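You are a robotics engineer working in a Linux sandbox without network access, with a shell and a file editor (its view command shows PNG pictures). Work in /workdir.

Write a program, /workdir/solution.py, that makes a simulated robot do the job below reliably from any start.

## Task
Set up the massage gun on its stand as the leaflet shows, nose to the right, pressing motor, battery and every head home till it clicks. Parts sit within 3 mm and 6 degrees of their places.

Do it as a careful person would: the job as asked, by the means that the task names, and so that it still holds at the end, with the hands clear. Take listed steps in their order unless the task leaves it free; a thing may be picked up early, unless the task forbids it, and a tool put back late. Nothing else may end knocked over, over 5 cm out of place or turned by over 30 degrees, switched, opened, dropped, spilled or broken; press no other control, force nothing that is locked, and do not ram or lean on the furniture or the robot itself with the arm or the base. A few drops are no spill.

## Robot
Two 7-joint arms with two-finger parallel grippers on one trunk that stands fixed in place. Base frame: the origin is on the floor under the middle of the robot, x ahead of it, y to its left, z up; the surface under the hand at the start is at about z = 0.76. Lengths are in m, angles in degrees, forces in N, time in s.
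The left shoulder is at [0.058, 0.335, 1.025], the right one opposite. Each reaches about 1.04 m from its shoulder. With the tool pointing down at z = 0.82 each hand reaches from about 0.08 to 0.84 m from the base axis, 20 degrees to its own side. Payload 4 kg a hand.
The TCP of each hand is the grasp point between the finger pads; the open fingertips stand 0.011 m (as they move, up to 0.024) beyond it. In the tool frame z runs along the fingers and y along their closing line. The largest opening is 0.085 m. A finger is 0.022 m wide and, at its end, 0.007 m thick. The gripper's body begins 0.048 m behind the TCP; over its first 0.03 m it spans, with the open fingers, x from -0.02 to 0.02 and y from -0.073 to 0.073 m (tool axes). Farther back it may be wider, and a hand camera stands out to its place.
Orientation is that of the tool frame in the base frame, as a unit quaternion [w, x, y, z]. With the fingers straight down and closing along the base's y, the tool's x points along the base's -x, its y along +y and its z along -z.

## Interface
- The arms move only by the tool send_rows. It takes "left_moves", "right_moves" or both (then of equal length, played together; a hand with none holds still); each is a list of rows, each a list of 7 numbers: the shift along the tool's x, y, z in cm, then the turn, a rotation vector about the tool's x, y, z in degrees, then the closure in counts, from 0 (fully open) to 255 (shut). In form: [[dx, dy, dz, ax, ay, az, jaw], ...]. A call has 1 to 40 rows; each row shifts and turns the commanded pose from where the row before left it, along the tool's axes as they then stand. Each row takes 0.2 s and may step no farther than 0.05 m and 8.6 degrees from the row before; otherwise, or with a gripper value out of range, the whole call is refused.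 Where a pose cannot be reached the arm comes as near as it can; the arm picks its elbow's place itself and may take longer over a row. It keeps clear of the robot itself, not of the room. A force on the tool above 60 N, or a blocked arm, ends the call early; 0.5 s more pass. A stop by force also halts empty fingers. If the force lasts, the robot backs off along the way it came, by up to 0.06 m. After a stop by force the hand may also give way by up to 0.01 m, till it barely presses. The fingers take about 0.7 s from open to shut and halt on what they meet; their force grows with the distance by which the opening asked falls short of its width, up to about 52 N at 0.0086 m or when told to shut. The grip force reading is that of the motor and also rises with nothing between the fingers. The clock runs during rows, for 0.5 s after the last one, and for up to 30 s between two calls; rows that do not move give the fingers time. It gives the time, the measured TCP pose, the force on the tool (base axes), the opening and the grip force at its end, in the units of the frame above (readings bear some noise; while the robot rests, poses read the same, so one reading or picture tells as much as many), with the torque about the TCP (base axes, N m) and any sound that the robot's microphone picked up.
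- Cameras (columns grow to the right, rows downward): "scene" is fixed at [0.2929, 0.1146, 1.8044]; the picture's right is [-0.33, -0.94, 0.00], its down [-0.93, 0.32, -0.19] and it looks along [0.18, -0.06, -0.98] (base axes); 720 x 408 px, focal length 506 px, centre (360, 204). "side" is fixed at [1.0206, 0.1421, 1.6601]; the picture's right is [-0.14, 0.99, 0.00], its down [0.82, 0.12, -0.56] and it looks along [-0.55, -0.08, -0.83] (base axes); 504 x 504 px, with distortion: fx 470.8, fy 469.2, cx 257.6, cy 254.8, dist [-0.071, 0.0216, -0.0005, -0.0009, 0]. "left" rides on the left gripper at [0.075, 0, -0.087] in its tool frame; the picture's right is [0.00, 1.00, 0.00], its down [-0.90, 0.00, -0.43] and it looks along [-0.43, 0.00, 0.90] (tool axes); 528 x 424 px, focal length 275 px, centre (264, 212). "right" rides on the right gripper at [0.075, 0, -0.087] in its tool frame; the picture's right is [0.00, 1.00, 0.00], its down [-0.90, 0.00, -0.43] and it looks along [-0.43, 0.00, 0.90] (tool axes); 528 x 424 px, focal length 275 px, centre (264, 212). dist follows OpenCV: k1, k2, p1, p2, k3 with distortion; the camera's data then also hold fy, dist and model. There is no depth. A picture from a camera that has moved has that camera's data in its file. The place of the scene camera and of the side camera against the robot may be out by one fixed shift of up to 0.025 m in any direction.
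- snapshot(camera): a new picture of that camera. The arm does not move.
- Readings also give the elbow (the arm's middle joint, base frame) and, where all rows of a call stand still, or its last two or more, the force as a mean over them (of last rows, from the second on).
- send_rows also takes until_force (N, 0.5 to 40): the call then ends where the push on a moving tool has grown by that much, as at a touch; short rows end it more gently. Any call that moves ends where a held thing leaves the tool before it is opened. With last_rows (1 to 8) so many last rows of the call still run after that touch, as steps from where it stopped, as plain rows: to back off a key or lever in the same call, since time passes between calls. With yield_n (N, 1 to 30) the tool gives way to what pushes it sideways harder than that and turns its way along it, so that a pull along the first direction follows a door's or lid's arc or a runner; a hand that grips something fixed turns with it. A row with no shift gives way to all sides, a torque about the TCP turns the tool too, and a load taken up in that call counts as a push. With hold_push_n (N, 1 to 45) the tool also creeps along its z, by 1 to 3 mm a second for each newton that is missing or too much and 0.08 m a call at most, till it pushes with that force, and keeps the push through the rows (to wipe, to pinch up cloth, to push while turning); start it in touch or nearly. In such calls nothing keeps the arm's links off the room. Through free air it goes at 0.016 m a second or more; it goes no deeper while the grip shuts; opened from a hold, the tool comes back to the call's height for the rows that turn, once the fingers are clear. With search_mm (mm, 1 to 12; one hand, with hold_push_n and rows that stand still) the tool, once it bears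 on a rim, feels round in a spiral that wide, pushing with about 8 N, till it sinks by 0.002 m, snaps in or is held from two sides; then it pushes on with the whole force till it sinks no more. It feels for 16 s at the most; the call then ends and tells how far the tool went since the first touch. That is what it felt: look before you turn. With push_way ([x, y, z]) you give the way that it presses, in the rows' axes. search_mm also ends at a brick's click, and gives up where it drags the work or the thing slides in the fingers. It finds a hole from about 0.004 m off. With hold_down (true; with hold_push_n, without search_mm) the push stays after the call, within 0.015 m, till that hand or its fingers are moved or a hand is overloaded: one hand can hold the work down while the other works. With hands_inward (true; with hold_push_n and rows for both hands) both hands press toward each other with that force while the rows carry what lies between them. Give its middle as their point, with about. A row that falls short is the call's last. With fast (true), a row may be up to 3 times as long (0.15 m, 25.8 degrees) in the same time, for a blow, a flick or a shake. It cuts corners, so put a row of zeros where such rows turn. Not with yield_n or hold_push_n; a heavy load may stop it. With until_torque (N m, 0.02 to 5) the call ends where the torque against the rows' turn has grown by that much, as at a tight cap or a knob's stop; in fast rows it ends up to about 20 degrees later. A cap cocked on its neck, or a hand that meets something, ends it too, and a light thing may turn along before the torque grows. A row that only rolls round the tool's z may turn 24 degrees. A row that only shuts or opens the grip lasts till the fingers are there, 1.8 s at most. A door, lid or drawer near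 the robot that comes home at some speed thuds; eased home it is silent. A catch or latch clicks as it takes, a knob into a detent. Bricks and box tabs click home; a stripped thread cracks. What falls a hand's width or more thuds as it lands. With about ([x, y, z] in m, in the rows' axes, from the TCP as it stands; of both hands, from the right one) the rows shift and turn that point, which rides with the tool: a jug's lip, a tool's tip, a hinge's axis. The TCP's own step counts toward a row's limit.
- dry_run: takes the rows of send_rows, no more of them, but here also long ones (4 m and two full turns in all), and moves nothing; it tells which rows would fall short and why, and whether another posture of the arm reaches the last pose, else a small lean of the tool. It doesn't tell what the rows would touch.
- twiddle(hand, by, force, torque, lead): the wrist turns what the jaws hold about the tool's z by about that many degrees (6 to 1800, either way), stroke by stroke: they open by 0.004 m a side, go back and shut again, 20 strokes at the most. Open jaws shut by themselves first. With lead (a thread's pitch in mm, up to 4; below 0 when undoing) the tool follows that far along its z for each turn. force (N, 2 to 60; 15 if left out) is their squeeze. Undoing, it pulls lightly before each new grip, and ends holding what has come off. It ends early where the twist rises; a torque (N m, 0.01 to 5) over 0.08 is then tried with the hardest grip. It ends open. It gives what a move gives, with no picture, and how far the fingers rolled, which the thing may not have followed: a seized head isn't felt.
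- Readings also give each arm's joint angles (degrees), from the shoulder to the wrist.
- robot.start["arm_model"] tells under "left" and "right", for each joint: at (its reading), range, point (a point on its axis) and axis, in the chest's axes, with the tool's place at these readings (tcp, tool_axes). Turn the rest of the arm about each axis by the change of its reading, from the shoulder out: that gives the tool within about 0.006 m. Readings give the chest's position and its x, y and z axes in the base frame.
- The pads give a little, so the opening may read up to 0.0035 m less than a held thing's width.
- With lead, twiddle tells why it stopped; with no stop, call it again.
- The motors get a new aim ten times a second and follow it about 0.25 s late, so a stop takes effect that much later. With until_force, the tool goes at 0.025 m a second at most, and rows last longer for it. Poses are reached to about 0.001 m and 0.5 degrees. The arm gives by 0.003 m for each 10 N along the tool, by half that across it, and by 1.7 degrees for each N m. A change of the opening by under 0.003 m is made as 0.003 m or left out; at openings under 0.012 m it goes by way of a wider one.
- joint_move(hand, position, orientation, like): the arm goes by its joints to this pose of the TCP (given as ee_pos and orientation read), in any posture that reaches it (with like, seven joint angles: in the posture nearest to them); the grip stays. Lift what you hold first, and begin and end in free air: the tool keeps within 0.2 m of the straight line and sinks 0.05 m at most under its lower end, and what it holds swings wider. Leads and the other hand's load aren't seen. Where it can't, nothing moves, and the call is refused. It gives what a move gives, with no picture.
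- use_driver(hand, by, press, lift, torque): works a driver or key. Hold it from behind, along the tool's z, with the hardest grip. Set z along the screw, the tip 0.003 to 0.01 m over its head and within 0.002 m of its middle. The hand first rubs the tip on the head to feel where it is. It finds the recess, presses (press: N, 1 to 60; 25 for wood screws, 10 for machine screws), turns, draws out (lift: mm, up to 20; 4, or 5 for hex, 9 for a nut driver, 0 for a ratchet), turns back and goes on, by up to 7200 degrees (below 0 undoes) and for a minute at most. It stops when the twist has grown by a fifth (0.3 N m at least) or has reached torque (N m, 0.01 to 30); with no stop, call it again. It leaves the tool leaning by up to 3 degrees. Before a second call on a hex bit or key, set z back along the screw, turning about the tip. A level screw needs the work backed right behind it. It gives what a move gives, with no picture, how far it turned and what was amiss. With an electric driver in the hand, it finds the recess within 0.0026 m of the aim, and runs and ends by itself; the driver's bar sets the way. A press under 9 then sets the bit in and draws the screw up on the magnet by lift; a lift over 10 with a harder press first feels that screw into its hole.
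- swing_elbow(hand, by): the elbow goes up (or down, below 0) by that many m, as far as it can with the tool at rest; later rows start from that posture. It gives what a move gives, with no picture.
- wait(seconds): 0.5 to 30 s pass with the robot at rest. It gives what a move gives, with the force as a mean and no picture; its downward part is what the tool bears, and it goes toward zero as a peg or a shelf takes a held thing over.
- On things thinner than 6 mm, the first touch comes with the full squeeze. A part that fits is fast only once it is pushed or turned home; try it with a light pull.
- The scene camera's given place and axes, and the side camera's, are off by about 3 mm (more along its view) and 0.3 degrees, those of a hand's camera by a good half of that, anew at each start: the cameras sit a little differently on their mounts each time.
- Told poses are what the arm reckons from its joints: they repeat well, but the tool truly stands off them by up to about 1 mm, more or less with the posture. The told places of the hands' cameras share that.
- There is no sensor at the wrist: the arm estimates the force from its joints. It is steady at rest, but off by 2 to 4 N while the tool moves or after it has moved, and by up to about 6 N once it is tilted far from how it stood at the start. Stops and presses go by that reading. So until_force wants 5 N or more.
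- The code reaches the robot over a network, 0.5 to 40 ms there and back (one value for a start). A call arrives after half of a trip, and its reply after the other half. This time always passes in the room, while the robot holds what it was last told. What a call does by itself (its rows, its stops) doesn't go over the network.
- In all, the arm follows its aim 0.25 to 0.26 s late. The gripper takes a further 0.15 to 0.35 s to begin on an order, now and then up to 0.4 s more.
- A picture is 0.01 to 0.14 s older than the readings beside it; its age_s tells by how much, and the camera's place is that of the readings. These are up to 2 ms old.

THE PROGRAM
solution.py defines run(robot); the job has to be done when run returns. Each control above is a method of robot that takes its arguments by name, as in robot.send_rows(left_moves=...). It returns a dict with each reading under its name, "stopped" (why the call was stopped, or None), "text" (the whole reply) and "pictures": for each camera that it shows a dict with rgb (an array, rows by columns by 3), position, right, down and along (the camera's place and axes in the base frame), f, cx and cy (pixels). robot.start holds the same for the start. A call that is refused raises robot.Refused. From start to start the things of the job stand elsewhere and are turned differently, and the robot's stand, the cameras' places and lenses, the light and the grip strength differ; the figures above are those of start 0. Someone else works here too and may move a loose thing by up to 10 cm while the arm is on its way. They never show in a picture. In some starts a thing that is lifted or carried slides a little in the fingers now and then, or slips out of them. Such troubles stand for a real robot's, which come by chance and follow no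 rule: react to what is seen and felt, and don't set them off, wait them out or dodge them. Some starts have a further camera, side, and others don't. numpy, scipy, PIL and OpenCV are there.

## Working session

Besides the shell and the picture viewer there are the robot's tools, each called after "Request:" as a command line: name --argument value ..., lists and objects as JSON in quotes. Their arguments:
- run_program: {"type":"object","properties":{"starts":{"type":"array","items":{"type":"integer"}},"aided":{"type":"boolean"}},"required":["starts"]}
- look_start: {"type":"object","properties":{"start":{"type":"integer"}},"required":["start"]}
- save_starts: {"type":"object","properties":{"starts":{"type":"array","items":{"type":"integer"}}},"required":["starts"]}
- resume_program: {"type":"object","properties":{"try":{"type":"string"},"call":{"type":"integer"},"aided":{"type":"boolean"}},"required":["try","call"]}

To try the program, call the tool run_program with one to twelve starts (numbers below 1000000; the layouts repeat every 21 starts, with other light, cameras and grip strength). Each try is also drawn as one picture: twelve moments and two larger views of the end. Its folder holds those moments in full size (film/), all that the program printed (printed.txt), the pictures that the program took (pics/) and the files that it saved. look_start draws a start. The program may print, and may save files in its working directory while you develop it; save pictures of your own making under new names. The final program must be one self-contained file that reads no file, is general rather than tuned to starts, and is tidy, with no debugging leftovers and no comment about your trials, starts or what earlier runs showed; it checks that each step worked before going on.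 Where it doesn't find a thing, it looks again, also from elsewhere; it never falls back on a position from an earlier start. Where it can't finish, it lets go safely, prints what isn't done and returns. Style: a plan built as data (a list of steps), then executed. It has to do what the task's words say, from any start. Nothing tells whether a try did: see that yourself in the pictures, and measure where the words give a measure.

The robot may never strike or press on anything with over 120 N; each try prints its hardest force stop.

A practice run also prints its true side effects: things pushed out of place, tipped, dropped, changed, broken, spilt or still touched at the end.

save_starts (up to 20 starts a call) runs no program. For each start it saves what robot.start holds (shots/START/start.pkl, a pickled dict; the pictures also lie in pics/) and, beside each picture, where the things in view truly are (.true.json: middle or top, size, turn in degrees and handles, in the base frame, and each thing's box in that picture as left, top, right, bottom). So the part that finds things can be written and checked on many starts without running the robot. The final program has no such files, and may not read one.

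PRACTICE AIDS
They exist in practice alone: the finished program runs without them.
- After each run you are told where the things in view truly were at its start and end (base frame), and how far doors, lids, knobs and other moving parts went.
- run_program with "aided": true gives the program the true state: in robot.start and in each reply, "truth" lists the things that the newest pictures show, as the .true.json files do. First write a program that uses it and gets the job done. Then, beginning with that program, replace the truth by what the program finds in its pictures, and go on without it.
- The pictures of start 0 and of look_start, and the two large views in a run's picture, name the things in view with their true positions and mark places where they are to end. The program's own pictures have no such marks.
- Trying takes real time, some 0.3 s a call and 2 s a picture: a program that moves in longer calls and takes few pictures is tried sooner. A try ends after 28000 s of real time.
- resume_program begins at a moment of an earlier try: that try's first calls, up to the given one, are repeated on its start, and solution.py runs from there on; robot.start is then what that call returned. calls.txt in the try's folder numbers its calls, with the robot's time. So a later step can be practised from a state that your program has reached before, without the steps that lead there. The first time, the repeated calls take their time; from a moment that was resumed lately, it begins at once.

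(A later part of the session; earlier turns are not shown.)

```bash
cd /workdir; cat src/f_eyes.py; cat dev/sum.sh; cat dev/trace.py; cat dev/wrap.py; cat dev/ed.py
```

```text
# ------------------------------------------------- keeping track of things

WIDE = (0.04, 0.025, 0.016)
LEVEL = leeway((15, 15, 0.3), (0.05, 0.05, 10))
# Each large thing's pieces, those that it is searched by, the height of its foot in mm and its likely headings.
SCENERY = {
    "stand": (stand_solids(), range(1, 12, 2), BOARD_HEIGHT, range(0, 360, 5)),
    "board": (board_solids(), [0], 0, range(-180, 0, 3)),
    "box": (box_solids(), [0, 1], 0, range(-90, 90, 6)),
    "leaflet": (leaflet_solids(), [0], 0, range(-150, -30, 4)),
}
EASIEST_FIRST = ("flat", "bullet", "fork", "wedge", "thumb", "motor", "cushion", "handle", "battery", "ball")
# Where the left camera looks from, and at what, to see the whole table; the right one mirrors it.
OVERVIEWS = np.array([[(0.62, 0.1, 1.24), (0.66, 0.12, 0.78)], [(0.38, 0.2, 1.25), (0.68, 0.18, 0.78)],
                      [(0.6, 0.5, 1.22), (0.72, 0.25, 0.78)]])
UNSEEN = Body("unseen", [block((400, 740), (-900, 900), (0, 170)), block((740, 1300), (-900, 900), (0, 280))],
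              shift(TABLE_Z * Z))
SIGHT_LINES = np.array([direction(a, e) for a in range(0, 360, 30) for e in (20, 35, 50, 65)] + [direction(0, 88)])
LITTER = Body("litter", [block((400, 1300), (-900, 900), (0, 45))], shift(TABLE_Z * Z))
HOST_GIVE = {"handle": leeway((0.6, 0.6, 0.3), (0.3, 0.3, 0.01)), "motor": leeway((1.5, 1.5, 0.5), (0.6, 0.6, 5))}
# How a part may slip between the pads, in the tool's axes: a little, and by the steps that are tried besides.
PINCHED, PINCHED_BALL = leeway((3, 0.5, 3), (2, 6, 2)), leeway((3, 0.5, 3), 6)
SMALL_SLIPS = ([turn(Y, way * angle) for angle in (10, 20, 32) for way in (1, -1)]
               + [shift(way * 0.007 * axis) for axis in (X, Z) for way in (1, -1)])
LARGE_SLIPS = [shift([x * MM, 0, z * MM]) @ turn(Y, angle) for x in range(-24, 25, 12) for z in range(-12, 25, 12)
               for angle in (0, 22, -22, 45, -45, 70, -70)]
ROLLS = [shift(0.053 * Z) @ turn(direction(azimuth, 0), angle) @ shift(-0.053 * Z)
         for angle, spacing in ((14, 60), (30, 30), (48, 30)) for azimuth in range(0, 360, spacing)]


def apart(a, b):
    return np.linalg.norm(a.centre() - b.centre())


def play(part, pads):
    """The leeway of a part that is pinched between pads at a pose."""
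    axes = part.pose[:3, :3].T @ pads[:3, :3]
    lever = np.cross(np.eye(3), moved(inverse(pads), part.centre())).T
    give = np.block([[axes, axes @ lever], [np.zeros((3, 3)), axes]]) @ (PINCHED_BALL if part.name == "ball" else PINCHED)
    return np.diag([1, 1, 1, 1, 1, 0.1 if part.name == "thumb" else 1]) @ give


class Eyes:
    """Keeps what the rig knows of the things up to date."""

    def __init__(self, rig):
        self.rig, self.world = rig, rig.world
        self.seated = []
        self.last_seen = {}

    def others(self, *names):
        return [body for name, body in self.world.items() if name not in names and body.solids[0].paint]

    def loose(self):
        return [name for name in PARTS if name in self.world and name not in self.seated]

    def update(self, body):
        """Takes a thing's new pose; what is seated on it goes along."""
        before, self.world[body.name] = self.world.get(body.name), body
        for rider in (self.world[name] for name in self.seated if SOCKETS[name][0] == body.name):
            self.update(rider.at(body.pose @ inverse(before.pose) @ rider.pose))

    def forget(self, part):
        self.last_seen[part.name] = ground(part.centre(), self.others(part.name)) + 0.02 * Z
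        self.world.pop(part.name, None)

    def close_view(self, points, sides, distance, hiding, earlier=(), lowest=30, across=0 * Z, **options):
        """A picture of some points from where the bodies hide least of them, unlike the earlier views."""
        target = (points.min(0) + points.max(0)) / 2
        eyes, costs = [], []
        for line in SIGHT_LINES[SIGHT_LINES[:, 2] > np.sin(np.radians(lowest))]:
            eye = target + distance * line
            lengths = np.linalg.norm(points - eye, axis=1)
            hidden = np.mean(first_hits(hiding, eye, unit(points - eye))[0] < lengths - 0.002)
            alike = sum(2 * max(0, 1 - angle_between(line, view.eye - target) / 60) for view in earlier)
            for stretch in (1, 1.3, 1.7):
                eyes.append(target + distance * stretch * line)
                costs.append(4 * hidden + alike + 2.5 * (line @ across) ** 2 + stretch - 1)
        return self.rig.look(sides, target, eyes, costs, **options)

    def close_views(self, body, count, sides=SIDES, distance=0.19, earlier=()):
        points = moved(body.pose, body.corners[::len(body.corners) // 40 + 1])
        views = list(earlier)
        for _ in range(count):
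            views.append(self.close_view(points, sides, distance, self.others(body.name), views, keep_clear=[LITTER]))
        return views

    def overviews(self, scatter):
        """Pictures of the whole table, taken from well above whatever may stand on it."""
        views = []
        for side, mirror in zip(SIDES, ([1, 1, 1], [1, -1, 1])):
            for eye, target in OVERVIEWS * mirror:
                offsets = self.rig.random.normal(0, scatter, 3) + np.r_[[0 * Z], 0.05 * np.eye(3), -0.05 * np.eye(3)]
                views.append(self.rig.look([side], target, eye + offsets, np.sign(np.arange(len(offsets))), [UNSEEN]))
        return views

    def find_large(self, name, views):
        solids, marks, foot, headings = SCENERY[name]
        known = [self.world[earlier] for earlier in itertools.takewhile(name.__ne__, SCENERY) if earlier in self.world]
        guesses = search(views, Body(name, solids), [solids[i] for i in marks], TABLE_Z + foot * MM, headings, known)
        return best_fit([(guess, LEVEL) for guess in guesses], views, known, (WIDE, FINE[:4]))

    def find_part(self, name, views, near=None):
        found = locate(self.world.get(name) or Body(name, part_solids(name)), views, self.others(name), near)
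        if found and found.quality > 0:
            self.world[name] = found.body

    def survey(self):
        """Finds everything on the table, and learns from the stand's rings how the cameras sit."""
        views = []
        if not self.world:
            self.world["unseen"] = UNSEEN
        for scatter in (0, 0.03, 0.05):
            views += self.overviews(scatter)
            stand = self.find_large("stand", views)
            if stand and stand.quality > LIKELY:
                break
        else:
            raise Trouble("the stand is nowhere to be seen")
        self.world.pop("unseen", None)
        self.update(stand.body)
        balance(views, stand.body)
        for name in list(SCENERY)[1:]:
            found = self.find_large(name, views)
            if found:
                self.world[name] = found.body
        self.world.update({heap.name: heap for heap in heaps(views, self.world["board"])})
        self.verify(views)
        held = [load.name for load in self.rig.loads.values()]
        for name in EASIEST_FIRST:
            if name not in self.seated + held:
                self.find_part(name, views)
        for side in SIDES:
            views += self.close_views(self.world["stand"], 2, [side], 0.25)
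        self.update(fit([(self.world["stand"], LEVEL)], views, self.others("stand"), FINE, calibrate=True)[0].body)
        self.update(fit([(self.world["board"], LEVEL)], views, self.others("board"), FINE)[0].body)

    def verify(self, views):
        """Measures the seated parts; one that even a closer look doesn't bear out is lost, with what it carries."""
        for name in list(self.seated):
            part = self.world[name]
            give = leeway(2, (2, 2, 10 if PARTS[name].symmetry else 0.01))
            found = fit([(part, give)], views, self.others(name), FINE)[0]
            if found.quality < FAIR:
                found = fit([(part, give)], self.close_views(part, 2), self.others(name), FINE)[0]
            if found.quality < 0 or SOCKETS[name][0] not in ["stand", *self.seated]:
                self.seated.remove(name)
                self.forget(part)
            else:
                self.update(found.body)

    def look_over(self):
        """Measures the stand and all that is seated on it."""
        views = self.close_views(self.world["stand"], 3, distance=0.3)
        self.update(fit([(self.world["stand"], STEADY)], views, self.others("stand"), FINE)[0].body)
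        self.verify(views)

    def search_near(self, name):
        if name in self.last_seen:
            area = Body(name, [block((-80, 80), (-80, 80), (0, 20))], shift(self.last_seen[name]))
            self.find_part(name, self.close_views(area, 3, distance=0.34), self.last_seen[name])

    def search_everywhere(self, name):
        self.find_part(name, self.overviews(0.03))

    def inspect(self, name):
        """Measures a loose part from close by, searching ever more widely if it isn't where it was."""
        for find, enough in ((None, LIKELY), (self.search_near, LIKELY / 2), (self.search_everywhere, LIKELY / 2)):
            if find:
                find(name)
            for _ in range(2):
                guess = self.world.get(name)
                if guess is None:
                    break
                views = self.close_views(guess, 2)
                found = locate(guess, views, self.others(name), guess.centre())
                if found is None or found.quality < enough:
                    self.forget(guess)
                    break
                self.world[name] = found.body
                if apart(found.body, guess) < 0.03:
                    self.check_neighbours(found.body, views)
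                    return views
        raise Trouble(f"the {name} is nowhere to be seen")

    def check_neighbours(self, part, views):
        for neighbour in [self.world[name] for name in self.loose() if name != part.name]:
            if apart(neighbour, part) < 0.12:
                found = locate(neighbour, views, self.others(neighbour.name), neighbour.centre())
                if found and found.quality > FAIR:
                    self.update(found.body)

    def follow_stand(self, guess):
        """Measures the stand and the board after the stand was pushed to about some pose."""
        self.update(self.world["stand"].at(guess))
        views = self.close_views(self.world["stand"], 3, distance=0.27)
        guesses = [(self.world["stand"].at(guess @ turn(Z, angle)), LEVEL) for angle in (0, 10, -10)]
        found = best_fit(guesses, views, self.others("stand"), (WIDE[1:], FINE))
        if found.quality < FAIR:
            return self.survey()
        self.update(found.body)
        self.update(fit([(self.world["board"], LEVEL)], views, self.others("board"), FINE)[0].body)

    def find_held(self, side, views):
        """How a part sits in the fingers, out of which it may have slid a little or far."""
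        part, pads = self.rig.load(side), self.rig.pads(side)
        host = self.world[SOCKETS[part.name][0]]

        def judge(found):
            """What a guess hides of the host counts against it."""
            hiding = self.others(host.name) + [found.body]
            return found._replace(evidence=found.evidence + sum(
                find_edges(host, view, hiding, 2 * MM).evidence.sum() for view in views))

        def tried(slips, rounds, scale):
            guesses = [part.at(pads @ slip @ inverse(pads) @ part.pose) for slip in slips]
            if part.name == "ball" and slips is SMALL_SLIPS:
                guesses += [part.at(part.pose @ roll) for roll in ROLLS]
            return best_fit([(guess, scale * play(guess, pads)) for guess in guesses], views, self.others(), rounds, judge)

        best = tried([np.eye(4)], [FINE[1:-1]], 1)
        for slips, rounds, scale in ((SMALL_SLIPS, [FINE[1:-1]], 1), (LARGE_SLIPS, (COARSE, FINE), 2)):
            found = tried(slips, rounds, scale)
            if found.evidence > best.evidence + 8:
                best = found
            if best.quality > LIKELY:
                break
        return best.body

    def measure(self, side, views, part):
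        """Fits a held part together with what takes it; gives the fits of both."""
        host = SOCKETS[part.name][0]
        for names in dict.fromkeys([("stand",), tuple(dict.fromkeys(["stand", host]))]):
            guesses = [(self.world[name], HOST_GIVE.get(name, STEADY)) for name in names]
            held, *hosts = fit([(part, play(part, self.rig.pads(side)) / 2), *guesses], views, self.others(*names), FINE[1:])
            for found in hosts:
                self.update(found.body)
        return held, hosts[-1]
#!/bin/bash
# sum.sh RUN : keeps the pictures and sums up the notes
cd /workdir
for d in runs/$1_start*; do
  [ -d $d/pics ] && { mkdir -p keep/$(basename $d); cp -rn $d/pics $d/film keep/$(basename $d)/ 2>/dev/null; }
  echo "== $(basename $d): $(grep DONE $d/notes.txt | sed 's/.*DONE //' | cut -c1-3 | tr '\n' ' ') $(tail -1 $d/calls.txt | cut -d' ' -f1-3) lead $(grep -c '] lead' $d/notes.txt) pecks $(grep 'enter' $d/notes.txt | grep -c '|')"
  grep -E '!!|Traceback|Error' $d/notes.txt | grep -v refused | sed 's/^\[[0-9]* [0-9]*s\] !! //' | sort | uniq -c | sort -rn | head -8 | tr '\n' ';' | tr -s ' '; echo
done
TN={'battery':'spare battery','handle':'gun handle','motor':'gun motor','stand':'gun stand','board':'drying board','box':'A-marked box','leaflet':'massage gun leaflet',**{n:n+' head' for n in list(HEADS)+['ball']}}
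def v1(v,k=1000): return '['+' '.join(f'{x*k:.1f}' for x in v)+']'
def err(b):
    t=Dev.T.get(TN.get(b.name))
    c=moved(b.pose,[0.003,0,0.033]) if b.name=='motor' else b.centre()
    return '' if t is None else f"err{v1(c-t['centre'])} t{angle_between(b.pose[:3,2],Z):.0f}/{t['tilt']}"
def _trace(cls,name,show=None,tag=False):
    fn=getattr(cls,name) if cls else globals()[name]
    def w(*a,**k):
        if tag: Dev.tag=name+' '+' '.join(x for x in a if isinstance(x,str))
        r=fn(*a,**k)
        if show:
            try:
                text=show(r,*a,**k)
                if text is not None: note(name,text)
            except Exception: note(traceback.format_exc())
        return r
    setattr(cls,name,w) if cls else globals().__setitem__(name,w)
_ti=Trouble.__init__
def _t(self,*a): _ti(self,*a);note('!!',*a);keep_world('trouble '+str(a[0]))
Trouble.__init__=_t
def _move(r,rig,name,*a):
    m,d=r
    if m is None: return 'NONE'
    if isinstance(m,Shove): return f'{m.name} SHOVE {m.side[0]}{m.cost:.1f} {v1(m.offset)} z{v1(m.tool[:3,2],1)}'
    g=m.grip;c=g[:3,3]+g[:3,2]*fingertip(m.width)
    return f"{m.name} {'direct' if d else 'DETOUR'} {m.side[0]}{m.cost:.1f} p{angle_between(-g[:3,2],Z):.0f} z{c[2]*1000:.0f} w{m.width*1000:.0f}+{(m.opening-m.width)*1000:.0f}"
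def _dv(pose,goal,part): return '%.1fmm %.1fdeg'%tuple(np.multiply(deviation(pose,goal,part),[1000,1]))
_trace(None,'next_move',_move)
_trace(None,'locate',lambda r,p,*a,**k:f"{p.name} q{r.quality:.2f} {err(r.body)}" if r else p.name+' none')
_trace(Eyes,'survey',lambda r,e:keep_world('survey'),True)
_trace(Eyes,'inspect',None,True)
_trace(Eyes,'follow_stand',lambda r,e,g:f"{_dv(e.world['stand'].pose,g,Body('motor',stand_solids()))} {angle_between(e.world['stand'].pose[:3,0],-Y):.1f} {err(e.world['stand'])} board {err(e.world['board'])}",True)
def _meas(r,e,side,views,g):
    b=r[0].body;return f"{b.name} n{len(views)} q{r[0].quality:.2f} host{r[1].quality:.2f} chg {_dv(b.pose,e.rig.load(side).pose,b)} off{v1(moved(inverse(place_of(b.name,e.world)),b.pose[:3,3]))} {deviation(b.pose,place_of(b.name,e.world),b)[1]:.1f}deg {err(b)}"
_trace(Eyes,'measure',_meas)
_trace(Job,'grasp',lambda r,j,m,v:f"{m.name} w{j.rig.width(m.side)*1000:.1f}/{m.width*1000:.0f} {err(j.world[m.name])}",True)
_trace(Job,'lay_down',lambda *a:'',True)
_trace(Job,'steady',lambda r,j,*a,**k:r,True)
_trace(Rig,'lead',lambda r,rig,side,a,b:f"{side} {np.degrees(b-a).round().astype(int)} off {np.degrees(rig.posture(side)-b).round().astype(int)}")
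def _ver(r,e,views):
    keep_world('verify')
    if e.seated: return ' '.join(f"{n}:{_dv(e.world[n].pose,place_of(n,e.world),e.world[n])}" for n in e.seated)
_trace(Eyes,'verify',_ver);_trace(Eyes,'look_over',None,True)
_g=Job.grasp
def _grasp(j,m,v):
    lg=j.let_go
    def spy(side,*a):
        t=j.failed_grips[-1];note('MISS',m.name,'off(tool)',v1((inverse(t)@j.rig.tool(side))[:3,3]),'F',v1(j.rig.force(side),1),f"w{j.rig.width(side)*1000:.1f}",'z',v1(t[:3,2],1),err(j.world[m.name]));lg(side,*a)
    j.let_go=spy
    try: return _g(j,m,v)
    finally: del j.let_go
Job.grasp=_grasp
def _tb(name):
    fn=getattr(Job,name)
    def w(*a):
        try: return fn(*a)
        except Trouble: raise
        except Exception: note(traceback.format_exc());raise
    setattr(Job,name,w)
for _n in ('survey','face','install','mend','withdraw','check'): _tb(_n)
_trace(Job,'insert',lambda r,j,s:keep_world('insert'),True)
_trace(Job,'install',lambda r,j,n:None if (n in Dev.done) else (Dev.done.add(n) or 'DONE '+n));Dev.done=set()
def _felt(name):
    fn=getattr(Fitting,name)
    def p(f):
        rig=f.rig;call=rig.call;log=[];side=f.side
        def state(): 
            d=rig.tool(side)[:3,3]-f.home[:3,3];s=f"{f.gap()*1000:.1f}/{v1(d@frame(f.up,X+Y,0)[:3,:2])}/{np.degrees(np.linalg.norm(twist_of(inverse(f.home)@rig.tool(side))[3:])):.1f}"
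            for b,b0 in f.braces.items(): s+=f" B{v1(rig.tool(b)[:3,3]-b0[:3,3])}"
            return s
        def c(control,**k):
            n=rig.clicks;r=call(control,**k)
            if name=='press' or 'until_force' in k: log.append(f"{'HEAVE ' if name=='press' and 'until_force' in k else ''}F{f.force():.0f}:{state()}{' click' if rig.clicks>n else ''}")
            return r
        rig.call=c
        try: return fn(f)
        finally: del rig.call;note(name,f.name,' | '.join(log),f.is_in() if name=='enter' else f.is_home())
    setattr(Fitting,name,p)
_felt('enter');_felt('press')
_trace(Job,'drive_in_place',lambda *a:'',True)
_run=run
def run(robot):
    try: _run(robot)
    except Exception: note(traceback.format_exc());print('EXC')
    keep_world('end');dump()


# ======================= development harness (never part of the final program)
import pickle,time,traceback
np.set_printoptions(precision=2,suppress=True,linewidth=200)
class Dev:
    log=[];T={};tag='';t0=time.time();rig=None;f=None;calls=0;worlds=[]
def note(*a):
    if Dev.f is None: Dev.f=open('notes.txt','w')
    print(f"[{Dev.calls} {Dev.rig.now['time_s'] if Dev.rig else 0:.0f}s]",*a,file=Dev.f,flush=True)
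def lean(now): return {k:x for k,x in now.items() if k not in('pictures','truth','arm_model')}
class Spy:
    def __init__(s,robot):
        s.r=robot;s.Refused=robot.Refused;s.start=robot.start
        for t in robot.start.get('truth',[]) or []: Dev.T[t['name']]=t
    def __getattr__(s,k):
        fn=getattr(s.r,k)
        def f(**a):
            Dev.calls+=1
            r=fn(**a)
            for t in r.get('truth',[]) or []: Dev.T[t['name']]=t
            if k=='snapshot':
                p=r['pictures'][a['camera']]
                Dev.log.append(dict(tag=Dev.tag,call=Dev.calls,side=a['camera'],pic={x:y for x,y in p.items() if x!='rgb'},now=lean(Dev.rig.now),truth=dict(Dev.T),
                    world={n:b.pose for n,b in Dev.rig.world.items()},loads={h:(b.name,b.pose) for h,b in Dev.rig.loads.items()}))
            else:
                stop=r.get('stopped') or ''
                if 'as much as was asked' in stop: stop='touch' if a.get('until_force') and not getattr(Dev.rig.call,'__name__','')=='c' else ''
                said=[l[:200] for l in r['text'].split('\n') if 'heard' in l and 'snap' not in l or 'reach' in l or 'search' in l or 'felt' in l]
                if stop or said: note('   *',k,a.get('until_force',''),stop[:150],*said)
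            return r
        return f
_init=Rig.__init__
def _spy_init(self,robot):
    _init(self,Spy(robot));Dev.rig=self
Rig.__init__=_spy_init
def keep_world(tag):
    Dev.worlds.append(dict(tag=tag,call=Dev.calls,world={n:b.pose for n,b in Dev.rig.world.items()},heaps={n:b.corners for n,b in Dev.rig.world.items() if n.startswith('heap')},now=lean(Dev.rig.now),loads={h:(b.name,b.pose) for h,b in Dev.rig.loads.items()},truth=dict(Dev.T),lenses={h:(l.mount,l.gains) for h,l in Dev.rig.lenses.items()}))
def dump():
    pickle.dump(dict(log=Dev.log,worlds=Dev.worlds,truth=Dev.T,start={k:x for k,x in Dev.rig.robot.start.items() if k not in('truth','pictures')}),open('log.pkl','wb'))
TN={'battery':'spare battery','handle':'gun handle','motor':'gun motor','stand':'gun stand','board':'drying board','box':'A-marked box','leaflet':'massage gun leaflet',**{n:n+' head' for n in list(HEADS)+['ball']}}
def err(b):
    t=Dev.T.get(TN.get(b.name))
    return '' if t is None else f"err{(b.centre()-t['centre'])*1000} tilt{angle_between(b.pose[:3,2],Z):.1f}/{t['tilt']}"
def rep(f,a,b):
    s=open(f).read(); assert s.count(a)==1,(f,a,s.count(a)); open(f,'w').write(s.replace(a,b))
def between(f,a,b,new):
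    s=open(f).read(); i=s.index(a); j=s.index(b,i) if b else len(s); open(f,'w').write(s[:i]+new+s[j:])
A,B,C,D,G,F,J=['/workdir/src/'+n+'.py' for n in ('a_geometry','b_models','c_vision','d_rig','e_grasp','f_eyes','g_job')]
```

```bash
cd /workdir; ls; ls runs 2>/dev/null | tail -20; cat dev/off.py
```

```text
cam.py
dev
keep
mk.sh
pics
rect.py
runs
shots
solution.py
src
src_bak3
src_bak4
src_bak5
start0
tr.py
v
019_start15
019_start16
019_start5
020_start14
020_start17
020_start18
021_start14
022_start14
023_start14
024_start14
025_start14
026_start1
026_start11
026_start19
026_start20
026_start3
026_start6
026_start7
026_start9
027_start6
# offline helpers: loads the modules, logs and draws overlays
import sys,pickle,glob,time;sys.path[:0]=['/workdir','/workdir/dev']
for _f in sorted(glob.glob('/workdir/src/[a-z]_*.py')): exec(compile(open(_f).read(),_f,'exec'))
np.set_printoptions(precision=2,suppress=True,linewidth=200)
TN={'battery':'spare battery','handle':'gun handle','motor':'gun motor','stand':'gun stand','board':'drying board','box':'A-marked box','leaflet':'massage gun leaflet',**{n:n+' head' for n in list(HEADS)+['ball']}}
def solids_of(n): return SCENERY[n][0] if n in SCENERY else part_solids(n)
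def rundir(r):
    return r if '/' in str(r) else sorted(glob.glob(f'/workdir/runs/010_start{r}'))[-1] if isinstance(r,int) else '/workdir/runs/'+r
def load(r,calibrated=False):
    d=rundir(r);L=pickle.load(open(d+'/log.pkl','rb'))
    class R: start=L['start']
    rig=Rig(R);V=[]
    if calibrated:
        for h,(m,g) in L['worlds'][-1]['lenses'].items(): rig.lenses[h].mount,rig.lenses[h].gains=m,g
    files=sorted((f for f in glob.glob(d+'/pics/*.png') or glob.glob(d.replace('/runs/','/keep/')+'/pics/*.png') if not f.split('/')[-1].startswith('000')),key=lambda f:int(f.split('/')[-1].split('_')[0]))
    files=files if len(files)==len(L['log']) else [None]*len(L['log'])
    for l,f in zip(L['log'],files):
        if l['side']=='scene': continue
        rig.now=l['now'];pic=dict(l['pic'],rgb=cv2.imread(f)[:,:,::-1] if f else np.zeros((424,528,3),np.uint8))
        v=View(pic,rig.lenses[l['side']],rig.in_sight(l['side']));v.tag=l['tag'];v.side=l['side'];v.l=l;V.append(v)
    rig.now=L['start']
    return rig,V,L
def setworld(rig,w):
    rig.world.clear()
    for n,p in w['world'].items():
        if n.startswith('heap'):
            if 'heaps' in w: rig.world[n]=Body(n,[Solid(w['heaps'][n]*1000)],p)
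        elif n in TN: rig.world[n]=Body(n,solids_of(n),p)
def err(b,T):
    t=T.get(TN.get(b.name))
    if t is None: return ''
    c=moved(b.pose,[0.003,0,0.033]) if b.name=='motor' else b.centre()
    return f"err{(c-t['centre'])*1000} tilt{angle_between(b.pose[:3,2],Z):.1f}/{t['tilt']}"
def draw(view,bodies,others=(),centre=None,half=70,zoom=4,reach=0.002,gam=0.7):
    c=view.project(bodies[0].centre() if centre is None else centre).round().astype(int)
    M=np.array([[zoom,0,(half-c[0])*zoom],[0,zoom,(half-c[1])*zoom]],float)
    im=cv2.warpAffine((view.rgb[:,:,::-1]**gam*255).astype(np.uint8),M,(int(2*half*zoom),)*2,flags=cv2.INTER_CUBIC)
    for b in bodies:
        e=find_edges(b,view,[o for o in list(others)+list(bodies) if o is not b],reach)
        px=view.project(e.points)
        for p,n,o,w in zip(px,e.normals,e.offsets,e.weights):
            cv2.circle(im,tuple((M@[*p,1]).round().astype(int).tolist()),1,(255,0,255),-1)
            if w>0.15: cv2.circle(im,tuple((M@[*(p+n*o),1]).round().astype(int).tolist()),1,(0,255,0),-1)
    return im
def sheet(ims,cols,name='a'):
    ims=list(ims)+[np.zeros_like(ims[0])]*(-len(ims)%cols)
    cv2.imwrite(f'/workdir/v/{name}.png',np.vstack([np.hstack(ims[i:i+cols]) for i in range(0,len(ims),cols)]))
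def yaw(P): return np.degrees(np.arctan2(P[1,0],P[0,0]))
class Kin:
    """kinematic stand-in: joint_move only"""
    class Refused(Exception): pass
    def __init__(s,rig,pic=None): s.rig=rig;s.moves=[];s.pic=pic
    def joint_move(s,hand,position,orientation,like):
        n=dict(s.rig.now);s.moves.append((hand,np.abs(np.array(like)-n[hand+'_joint angles']).max().round()))
        n.update({hand+'_joint angles':like,hand+'_ee_pos':position,hand+'_orientation':orientation,'stopped':None,'text':''});return n
    def wait(s,seconds): return dict(s.rig.now,text='')
    def snapshot(s,camera):
        T=s.rig.tool(camera)@CAMERA_MOUNT
        return {'pictures':{camera:dict(rgb=np.zeros((424,528,3),np.uint8),f=275,cx=264,cy=212,position=T[:3,3],right=T[:3,0],down=T[:3,1],along=T[:3,2])}}
def at_view(rig,v,L):
    rig.now=v.l['now'];setworld(rig,dict(v.l,heaps=L['worlds'][0]['heaps']));rig.loads={h:Body(n,solids_of(n),p) for h,(n,p) in v.l['loads'].items()}
    rig.aims={h:rig.tool(h) for h in SIDES};v.robot_parts=rig.in_sight(v.side);rig.robot=Kin(rig)
def job_at(rig):
    j=Job.__new__(Job);j.rig=rig;j.world=rig.world;j.eyes=Eyes(rig);j.failed_grips=[];j.doubted={};j.outdated=False;j.homed=set();j.offers=0;return j

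def at_world(rig,w):
    rig.now=w['now'];setworld(rig,w);rig.loads={h:Body(n,solids_of(n),p) for h,(n,p) in w.get('loads',{}).items()}
    rig.aims={h:rig.tool(h) for h in SIDES};rig.robot=Kin(rig)
```

```bash
cd /workdir; grep -n -i 'handle' runs/026_start6/notes.txt | cut -c1-420 | head -40; echo; grep -n -i 'handle' runs/026_start20/notes.txt | cut -c1-420 | head -20; grep -n 'SOCKETS *=' -A8 src/b_models.py
```

```text
8:[18 34s] locate handle q0.58 err[-0.5 0.8 -0.4] t0/0
41:[167 333s] locate handle q0.48 err[-0.0 -0.4 -0.3] t0/0
43:[167 333s] next_move handle direct r0.5 p15 z82 w42+20
44:[175 346s] grasp handle w42.1/42 err[0.7 -0.2 -0.5] t0/0
45:[185 362s] measure handle n2 q0.23 host0.79 chg 3.7mm 3.8deg off[1.2 0.6 61.2] 3.8deg err[2.6 3.2 12.8] t4/0
46:[190 367s] measure handle n2 q0.20 host0.79 chg 0.5mm 0.8deg off[1.0 -0.1 35.0] 0.4deg err[1.0 2.1 12.7] t0/3
47:[192 371s] enter handle F3:14.1/[-0.0 -0.4]/0.2 True
48:[199 377s] press handle F2:14.1/[0.1 -0.3]/0.1 | F5:14.0/[0.5 -0.2]/0.1 | F8:13.9/[1.8 0.1]/0.4 | F11:13.9/[1.6 0.1]/0.6 | F14:13.8/[1.7 0.0]/0.9 | F17:13.8/[1.5 -0.2]/1.2 | F3:13.8/[1.6 0.2]/1.0 False
49:[199 377s] !! the handle doesn't go home
50:[208 386s] measure handle n2 q0.37 host0.79 chg 3.1mm 1.7deg off[3.5 -2.3 57.8] 1.9deg err[0.6 2.2 10.4] t2/0
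51:[213 390s] measure handle n2 q0.33 host0.81 chg 1.8mm 1.1deg off[0.3 0.2 36.7] 1.2deg err[-0.3 1.2 11.2] t1/2
52:[215 394s] enter handle F2:12.2/[0.3 0.6]/0.1 True
53:[221 399s] press handle F3:12.2/[0.4 0.6]/0.1 | F6:12.2/[0.1 0.6]/0.1 | F10:12.1/[0.6 0.9]/0.2 | F13:12.0/[1.0 0.9]/0.4 | F16:12.0/[1.0 0.8]/0.5 | F1:12.1/[0.8 0.6]/0.5 False
54:[224 406s] !! the handle doesn't go home
55:[232 414s] locate handle q0.44 err[0.3 1.2 0.6] t0/0
56:[232 414s] next_move handle direct l0.2 p15 z82 w42+20
57:[242 434s] grasp handle w42.1/42 err[0.3 -0.1 0.5] t0/0
58:[251 448s] measure handle n2 q0.45 host0.84 chg 0.8mm 0.6deg off[-2.1 -0.4 59.3] 0.7deg err[0.3 0.1 -0.1] t1/1
59:[256 453s] measure handle n2 q0.43 host0.82 chg 0.7mm 0.2deg off[-0.1 -0.4 34.8] 0.4deg err[-0.0 -0.7 -0.6] t1/1
60:[258 458s] enter handle F3:0.8/[0.1 -0.6]/0.2 True
61:[259 460s] press handle F4:0.8/[0.1 -0.7]/0.2 True
62:[262 465s] install DONE handle
201:[753 1321s] verify handle:0.5mm 0.3deg motor:0.7mm 1.3deg ball:0.6mm 0.2deg fork:0.4mm 0.4deg wedge:0.4mm 1.4deg thumb:1.5mm 0.3deg cushion:1.2mm 0.8deg flat:0.5mm 0.7deg

8:[18 35s] locate handle q0.60 err[-0.5 -2.1 0.8] t0/0
26:[110 212s] locate handle q0.50 err[-0.3 -0.4 0.0] t0/0
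28:[110 212s] next_move handle direct r0.4 p15 z82 w42+20
29:[119 225s] grasp handle w41.7/42 err[-0.4 0.6 -0.0] t0/0
30:[131 245s] measure handle n2 q0.44 host0.72 chg 2.6mm 0.9deg off[-0.6 0.9 62.4] 0.9deg err[0.4 0.4 2.2] t1/0
31:[136 250s] measure handle n2 q0.36 host0.70 chg 0.8mm 0.3deg off[0.4 0.6 35.4] 0.4deg err[-0.3 0.2 3.1] t0/1
32:[138 255s] enter handle F1:3.1/[-0.3 -0.3]/0.2 True
33:[143 259s] press handle F4:3.1/[-0.4 -0.4]/0.2 | F8:3.1/[-0.5 -0.4]/0.2 | F12:3.1/[-0.5 -0.4]/0.3 | F15:3.1/[-0.5 -0.4]/0.3 | F2:3.1/[-0.3 -0.4]/0.2 False
34:[146 265s] !! the handle doesn't go home
35:[153 275s] locate handle q0.52 err[-0.2 -0.4 -0.4] t0/0
36:[153 275s] next_move handle direct r0.2 p15 z82 w42+20
37:[163 291s] grasp handle w42.0/42 err[-0.2 0.2 -0.6] t0/0
38:[172 302s] measure handle n2 q0.36 host0.73 chg 0.7mm 0.5deg off[-0.4 -0.1 60.6] 0.4deg err[0.0 0.5 0.3] t0/0
39:[177 307s] measure handle n2 q0.32 host0.71 chg 0.7mm 0.1deg off[0.2 0.1 35.5] 0.2deg err[-0.4 0.1 0.2] t0/0
40:[179 312s] enter handle F3:0.5/[-0.5 -0.4]/0.2 True
41:[180 314s] press handle F3:0.5/[-0.3 -0.4]/0.2 True
42:[183 320s] install DONE handle
133:[636 996s] verify battery:0.4mm 0.4deg handle:0.5mm 0.1deg motor:0.5mm 0.6deg ball:0.8mm 2.0deg fork:0.5mm 0.8deg wedge:0.9mm 0.5deg thumb:0.6mm 0.8deg cushion:0.6mm 0.4deg bullet:0.1mm 0.2deg flat:1.0mm 0.7deg
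134:SOCKETS = {"battery": ("stand", 26), "handle": ("stand", 26), "motor": ("handle", 12), "ball": ("motor", 18),
135-           **{name: ("stand", 18) for name in HEADS}}
136-
137-
138-def place_of(name, world):
139-    """The pose in which a part belongs."""
140-    host, depth = world[SOCKETS[name][0]].pose, SOCKETS[name][1]
141-    if name == "motor":
142-        return frame(host[:3, 2], world["stand"].pose[:3, 0], moved(host, SHOULDER * MM * Z))
```

```bash
cd /workdir; grep -n -i 'ball\|steady' runs/026_start3/notes.txt | cut -c1-1200 | head -30; echo; grep -n 'follow_stand\|!!' runs/026_start11/notes.txt | cut -c1-300 | head -20
```

```text
10:[18 35s] locate ball q0.55 err[1.4 -0.4 -2.1] t0/0
45:[197 349s] locate ball q0.70 err[0.4 0.3 -0.3] t0/0
49:[197 349s] next_move ball direct r0.6 p30 z41 w46+20
50:[206 366s] grasp ball w45.2/46 err[-1.0 -0.2 -0.4] t0/0
51:[222 396s] measure ball n3 q0.80 host0.42 chg 1.1mm 1.4deg off[-0.3 -0.8 59.6] 1.3deg err[-0.3 0.6 -0.5] t91/90
52:[227 403s] measure ball n2 q0.83 host0.32 chg 0.8mm 1.0deg off[-1.6 -1.5 26.4] 1.3deg err[-1.2 0.7 -0.2] t91/89
54:[237 421s] steady left
55:[269 474s] enter ball F4:16.3/[1.0 0.9]/0.3 B[0.5 0.9 0.2] | F4:16.5/[1.6 0.6]/0.3 B[0.7 1.8 0.3] | F3:17.7/[-1.4 -0.8]/0.3 B[1.1 2.9 0.4] | F3:16.2/[1.5 0.8]/0.5 B[1.2 3.3 0.4] | F3:18.2/[-0.5 -1.0]/0.7 B[1.7 4.7 0.7] | F2:17.8/[-0.6 1.4]/0.4 B[2.3 5.4 0.4] | F3:18.3/[0.6 -2.2]/0.8 B[2.5 6.4 0.7] | F3:18.1/[3.5 0.5]/0.3 B[2.9 7.3 0.6] | F4:18.0/[2.4 2.5]/0.2 B[3.2 7.6 0.6] | F4:18.1/[0.2 3.2]/0.3 B[3.5 7.9 0.7] | F4:18.5/[-2.5 2.5]/0.2 B[3.6 8.0 0.7] | F3:18.4/[-3.3 -0.6]/0.3 B[3.8 8.1 0.7] | F5:18.3/[-2.2 -2.3]/0.3 B[3.8 8.1 0.7] | F3:18.3/[0.0 -3.7]/0.4 B[3.8 8.3 0.7] | F4:18.4/[2.1 -3.1]/0.3 B[3.9 8.4 0.7] | F4:18.3/[3.5 -1.4]/0.5 B[3.9 8.4 0.7] False
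56:[269 474s] !! the ball doesn't find its way in
57:[285 499s] measure ball n3 q0.72 host0.43 chg 1.2mm 1.7deg off[-1.2 5.3 60.9] 1.6deg err[-0.5 0.1 0.2] t91/90
58:[290 506s] measure ball n2 q0.79 host0.33 chg 0.7mm 1.1deg off[-1.2 -1.2 26.1] 0.8deg err[-1.4 1.0 -0.4] t90/89
60:[300 523s] steady left
61:[302 526s] enter ball F4:11.1/[-0.2 1.8]/0.5 B[0.9 1.6 0.2] True
62:[313 536s] press ball F8:11.3/[0.7 1.3]/0.4 B[1.4 0.6 0.2] | F10:11.2/[0.2 1.2]/0.7 B[1.6 0.5 0.2] | F11:5.8/[-0.0 0.7]/0.5 B[1.5 -0.7 0.2] | F14:5.6/[0.3 0.6]/0.4 B[1.8 -1.2 0.3] | F17:5.2/[0.4 0.8]/0.5 B[1.8 -1.0 0.3] | F18:4.9/[0.3 0.8]/0.7 B[1.7 -1.2 0.3] | F22:4.2/[0.4 1.2]/0.8 B[1.8 -0.5 0.2] | F26:4.1/[0.6 1.1]/0.8 B[1.8 -0.8 0.2] | F28:3.4/[0.3 0.9]/0.9 B[1.7 -1.1 0.3] | HEAVE F3:-1.0/[-0.5 -0.8]/0.6 B[0.6 -2.5 0.5] click | F2:-1.0/[-0.3 -0.8]/0.6 B[0.8 -2.5 0.5] True
63:[319 548s] install DONE ball
118:[628 1045s] verify battery:0.4mm 0.4deg handle:1.3mm 0.5deg motor:0.5mm 1.3deg ball:0.6mm 0.2deg fork:0.6mm 0.8deg wedge:1.4mm 3.6deg thumb:0.4mm 1.2deg cushion:0.3mm 0.3deg bullet:0.6mm 0.6deg flat:1.0mm 1.0deg

21:[102 230s] follow_stand 45.3mm 68.2deg 153.1 err[-1.5 -1.2 0.2] t0/0 board err[-0.5 -0.5 -0.3] t0/0
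22:[134 302s] follow_stand 11.4mm 8.6deg 97.9 err[-1.4 -2.0 0.2] t0/0 board err[-0.2 -2.5 -0.3] t0/0
23:[160 366s] follow_stand 19.8mm 14.9deg 16.6 err[-0.2 -1.3 -0.0] t0/0 board err[-1.8 1.1 -0.4] t0/0
24:[189 431s] follow_stand 7.6mm 6.7deg 11.2 err[-0.4 -1.4 0.1] t0/0 board err[-1.7 -5.4 -0.5] t0/0
25:[221 505s] follow_stand 15.1mm 10.4deg 11.1 err[-1.0 -1.6 0.1] t0/0 board err[-1.6 -5.5 -0.6] t0/0
26:[221 505s] !! it still stands askew
65:[385 771s] !! the ball has slid in the fingers
97:[555 1024s] !! joint_move was refused: it found no way there; nothing moved
```

```bash
cd /workdir; for d in runs/020_* runs/026_*; do echo $d; grep 'enter ball' $d/notes.txt | cut -c1-260; done; echo; for d in runs/020_* runs/026_*; do grep 'enter' $d/notes.txt | grep -v ball | grep '|' | cut -c1-260; done
```

```text
runs/020_start14
[241 410s] enter ball F-1,1:24.2/[0.6 0.9]/0.2 | F-0,1:16.9/[0.8 0.9]/0.0 STOP | F-1,2:22.6/[1.0 -0.7]/0.0 | F0,1:15.8/[2.0 0.3]/0.0 STOP | F-2,2:22.4/[-2.2 -0.9]/0.0 | F1,1:15.2/[-1.2 0.5]/0.2 STOP | F-1,2:22.3/[0.0 0.3]/0.4 | F-0,2:13.7/[0.7 1.7]/0.5 STOP Tr
[287 467s] enter ball F-0,1:23.3/[-0.1 -0.4]/0.2 | F0,1:16.9/[0.6 0.3]/0.1 STOP | F-0,1:22.3/[1.6 -0.4]/0.2 | F0,2:15.3/[2.1 -0.8]/0.1 STOP | F-1,2:22.7/[-2.7 -0.2]/0.4 | F1,1:14.7/[-2.0 0.4]/0.4 STOP | F0,1:22.7/[0.2 0.6]/0.2 | F1,2:13.6/[0.7 0.6]/0.2 STOP Tr
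[333 525s] enter ball F-0,0:23.2/[-0.3 -0.4]/0.1 | F-0,1:16.3/[0.4 0.3]/0.1 STOP | F-2,2:22.4/[0.9 -0.9]/0.2 | F0,2:15.3/[2.3 0.3]/0.1 STOP | F-2,2:22.4/[-2.8 -0.7]/0.4 | F1,2:14.7/[-2.0 0.3]/0.4 STOP | F-0,1:23.1/[0.3 0.7]/0.1 | F-1,2:13.3/[1.4 1.8]/0.3 STOP 
[397 626s] enter ball F-1,1:22.8/[-0.2 -0.6]/0.3 | F0,2:10.5/[0.8 0.3]/0.4 STOP True
runs/020_start17
[242 411s] enter ball F1,3:23.4/[-0.4 0.1]/0.2 | F1,3:11.8/[0.1 0.2]/0.2 STOP True
runs/020_start18
[216 378s] enter ball F2,2:23.1/[-0.2 -0.6]/0.3 | F3,3:18.0/[0.2 0.2]/0.4 STOP | F2,2:22.6/[1.0 -0.6]/0.6 | F3,4:17.1/[1.0 0.7]/0.1 STOP | F3,3:22.6/[-1.7 -0.7]/0.4 | F4,5:16.6/[-1.2 0.2]/0.2 STOP | F2,2:22.6/[0.7 -0.1]/0.7 | F3,3:15.6/[0.6 1.4]/0.5 STOP | F1,
[255 426s] enter ball F3,3:22.8/[-0.2 0.3]/0.3 | F0,1:6.9/[0.7 0.2]/0.3 STOP True
runs/026_start1
[246 416s] enter ball F3:10.8/[-0.1 1.1]/0.4 B[0.2 0.4 0.0] True
runs/026_start11
[416 822s] enter ball F3:12.8/[1.3 0.4]/0.1 B[0.2 1.6 -0.2] True
runs/026_start19
[236 416s] enter ball F4:11.8/[-0.1 1.3]/0.2 B[0.0 1.1 -0.1] True
runs/026_start20
[288 470s] enter ball F6:12.5/[0.2 0.9]/0.4 B[0.5 1.4 0.1] True
runs/026_start3
[269 474s] enter ball F4:16.3/[1.0 0.9]/0.3 B[0.5 0.9 0.2] | F4:16.5/[1.6 0.6]/0.3 B[0.7 1.8 0.3] | F3:17.7/[-1.4 -0.8]/0.3 B[1.1 2.9 0.4] | F3:16.2/[1.5 0.8]/0.5 B[1.2 3.3 0.4] | F3:18.2/[-0.5 -1.0]/0.7 B[1.7 4.7 0.7] | F2:17.8/[-0.6 1.4]/0.4 B[2.3 5.4 0.4] |
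[302 526s] enter ball F4:11.1/[-0.2 1.8]/0.5 B[0.9 1.6 0.2] True
runs/026_start6
[368 632s] enter ball F3:11.8/[0.7 0.7]/0.3 B[0.4 1.0 0.2] True
runs/026_start7
[236 419s] enter ball F5:11.3/[0.2 1.2]/0.4 B[0.6 0.8 -0.1] True
runs/026_start9
[253 441s] enter ball F3:5.5/[0.7 0.7]/0.2 B[0.4 1.3 0.1] True

[100 200s] enter battery F-0,2:30.5/[0.0 1.0]/0.3 | F0,1:8.4/[-0.0 -0.5]/0.2 STOP True
[141 260s] enter handle F-2,2:31.8/[0.7 -0.0]/0.2 | F-2,2:0.5/[0.9 0.3]/0.3 STOP True
[177 312s] enter motor F-4,4:16.1/[0.3 0.3]/0.4 | F-2,2:2.0/[0.2 0.4]/0.4 STOP True
[492 809s] enter fork F3,3:23.1/[0.3 0.3]/0.3 | F2,4:12.3/[0.4 0.6]/0.4 STOP True
[541 877s] enter wedge F1,1:22.8/[-0.2 0.3]/0.2 | F2,2:5.7/[0.2 0.0]/0.1 STOP True
[598 966s] enter thumb F0,1:23.2/[0.1 -0.3]/0.2 | F1,3:12.0/[0.5 -0.2]/0.3 STOP True
[651 1045s] enter cushion F2,2:23.1/[0.2 0.3]/0.2 | F1,1:5.2/[-0.4 -0.4]/0.2 STOP True
[717 1159s] enter bullet F1,3:22.5/[0.1 -0.4]/0.1 | F4,5:11.6/[0.5 0.1]/0.2 STOP True
[765 1230s] enter flat F2,3:22.9/[0.6 -0.1]/0.3 | F1,3:11.4/[-0.2 0.1]/0.3 STOP True
[104 203s] enter battery F-0,1:31.2/[-0.2 0.1]/0.2 | F2,3:7.0/[0.2 0.5]/0.3 STOP True
[149 264s] enter handle F-2,3:30.3/[0.1 0.3]/0.3 | F-3,4:0.4/[-0.2 0.1]/0.0 STOP True
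[187 328s] enter motor F-5,5:16.9/[-0.5 -0.1]/0.4 | F-4,4:1.3/[-0.2 0.4]/0.5 STOP True
[296 493s] enter fork F-2,3:23.3/[0.2 0.4]/0.3 | F-3,3:10.3/[-0.1 -0.3]/0.2 STOP True
[343 572s] enter wedge F-0,1:23.2/[-0.4 -0.3]/0.1 | F-6,6:9.6/[0.2 -0.8]/0.4 STOP True
[396 652s] enter thumb F0,2:23.0/[-0.2 0.2]/0.2 | F-5,6:8.3/[0.3 0.3]/0.2 STOP True
[446 730s] enter cushion F-0,0:22.1/[-0.1 0.2]/0.3 | F1,1:12.1/[-0.2 -0.4]/0.2 STOP True
[580 947s] enter bullet F-1,1:23.2/[-0.5 0.1]/0.2 | F-1,1:5.2/[-0.1 -0.2]/0.4 STOP True
[624 1005s] enter flat F-2,2:23.3/[-0.2 0.0]/0.1 | F0,1:11.7/[0.3 -0.3]/0.1 STOP True
[67 141s] enter battery F-2,2:31.2/[0.1 0.4]/0.2 | F-1,2:23.0/[-0.1 -0.4]/0.1 STOP | F-1,2:31.1/[2.0 0.9]/0.1 | F1,2:25.4/[1.9 0.7]/0.4 STOP | F0,2:30.9/[-1.5 -0.9]/0.6 | F2,3:7.1/[-1.0 -0.4]/0.5 STOP True
[110 207s] enter handle F-1,1:31.2/[0.1 -0.5]/0.1 | F-1,1:0.1/[-0.3 -0.1]/0.1 STOP True
[149 276s] enter motor F-1,2:16.0/[-0.1 -0.1]/0.2 | F0,1:2.1/[0.4 0.2]/0.3 STOP True
[306 509s] enter fork F0,1:22.7/[-0.1 0.2]/0.4 | F1,2:6.0/[-0.1 -0.1]/0.3 STOP True
[351 578s] enter wedge F-1,3:23.1/[-0.3 0.2]/0.3 | F0,2:5.3/[0.1 -0.4]/0.2 STOP True
[404 660s] enter thumb F3,3:23.5/[0.2 0.3]/0.2 | F4,4:11.1/[0.3 0.3]/0.4 STOP True
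[456 741s] enter cushion F2,2:22.9/[-0.1 -0.0]/0.2 | F2,4:11.4/[-0.4 -0.9]/0.3 STOP True
[506 820s] enter bullet F0,4:23.1/[0.4 -0.1]/0.1 | F-6,6:8.4/[-0.1 -0.0]/0.1 STOP True
[576 938s] enter flat F-1,4:22.3/[-0.6 0.1]/0.3 | F2,3:11.8/[-0.0 0.0]/0.2 STOP True
[585 1067s] enter thumb F3:17.2/[-0.2 -0.4]/0.2 | F2:17.3/[1.3 0.0]/0.1 | F3:17.4/[-1.4 0.2]/0.2 | F3:17.2/[0.0 1.1]/0.4 | F3:17.2/[-0.7 -1.0]/0.4 | F3:17.2/[-1.2 1.5]/0.4 | F2:11.8/[-0.1 -3.2]/0.4 True
[506 802s] enter cushion F4:15.1/[-0.3 -0.9]/0.2 | F5:18.0/[2.4 1.6]/0.3 | F4:11.3/[-1.1 -1.2]/0.4 True
[398 678s] enter thumb F2:15.7/[0.4 -0.3]/0.2 | F3:12.6/[0.7 0.5]/0.4 True
```

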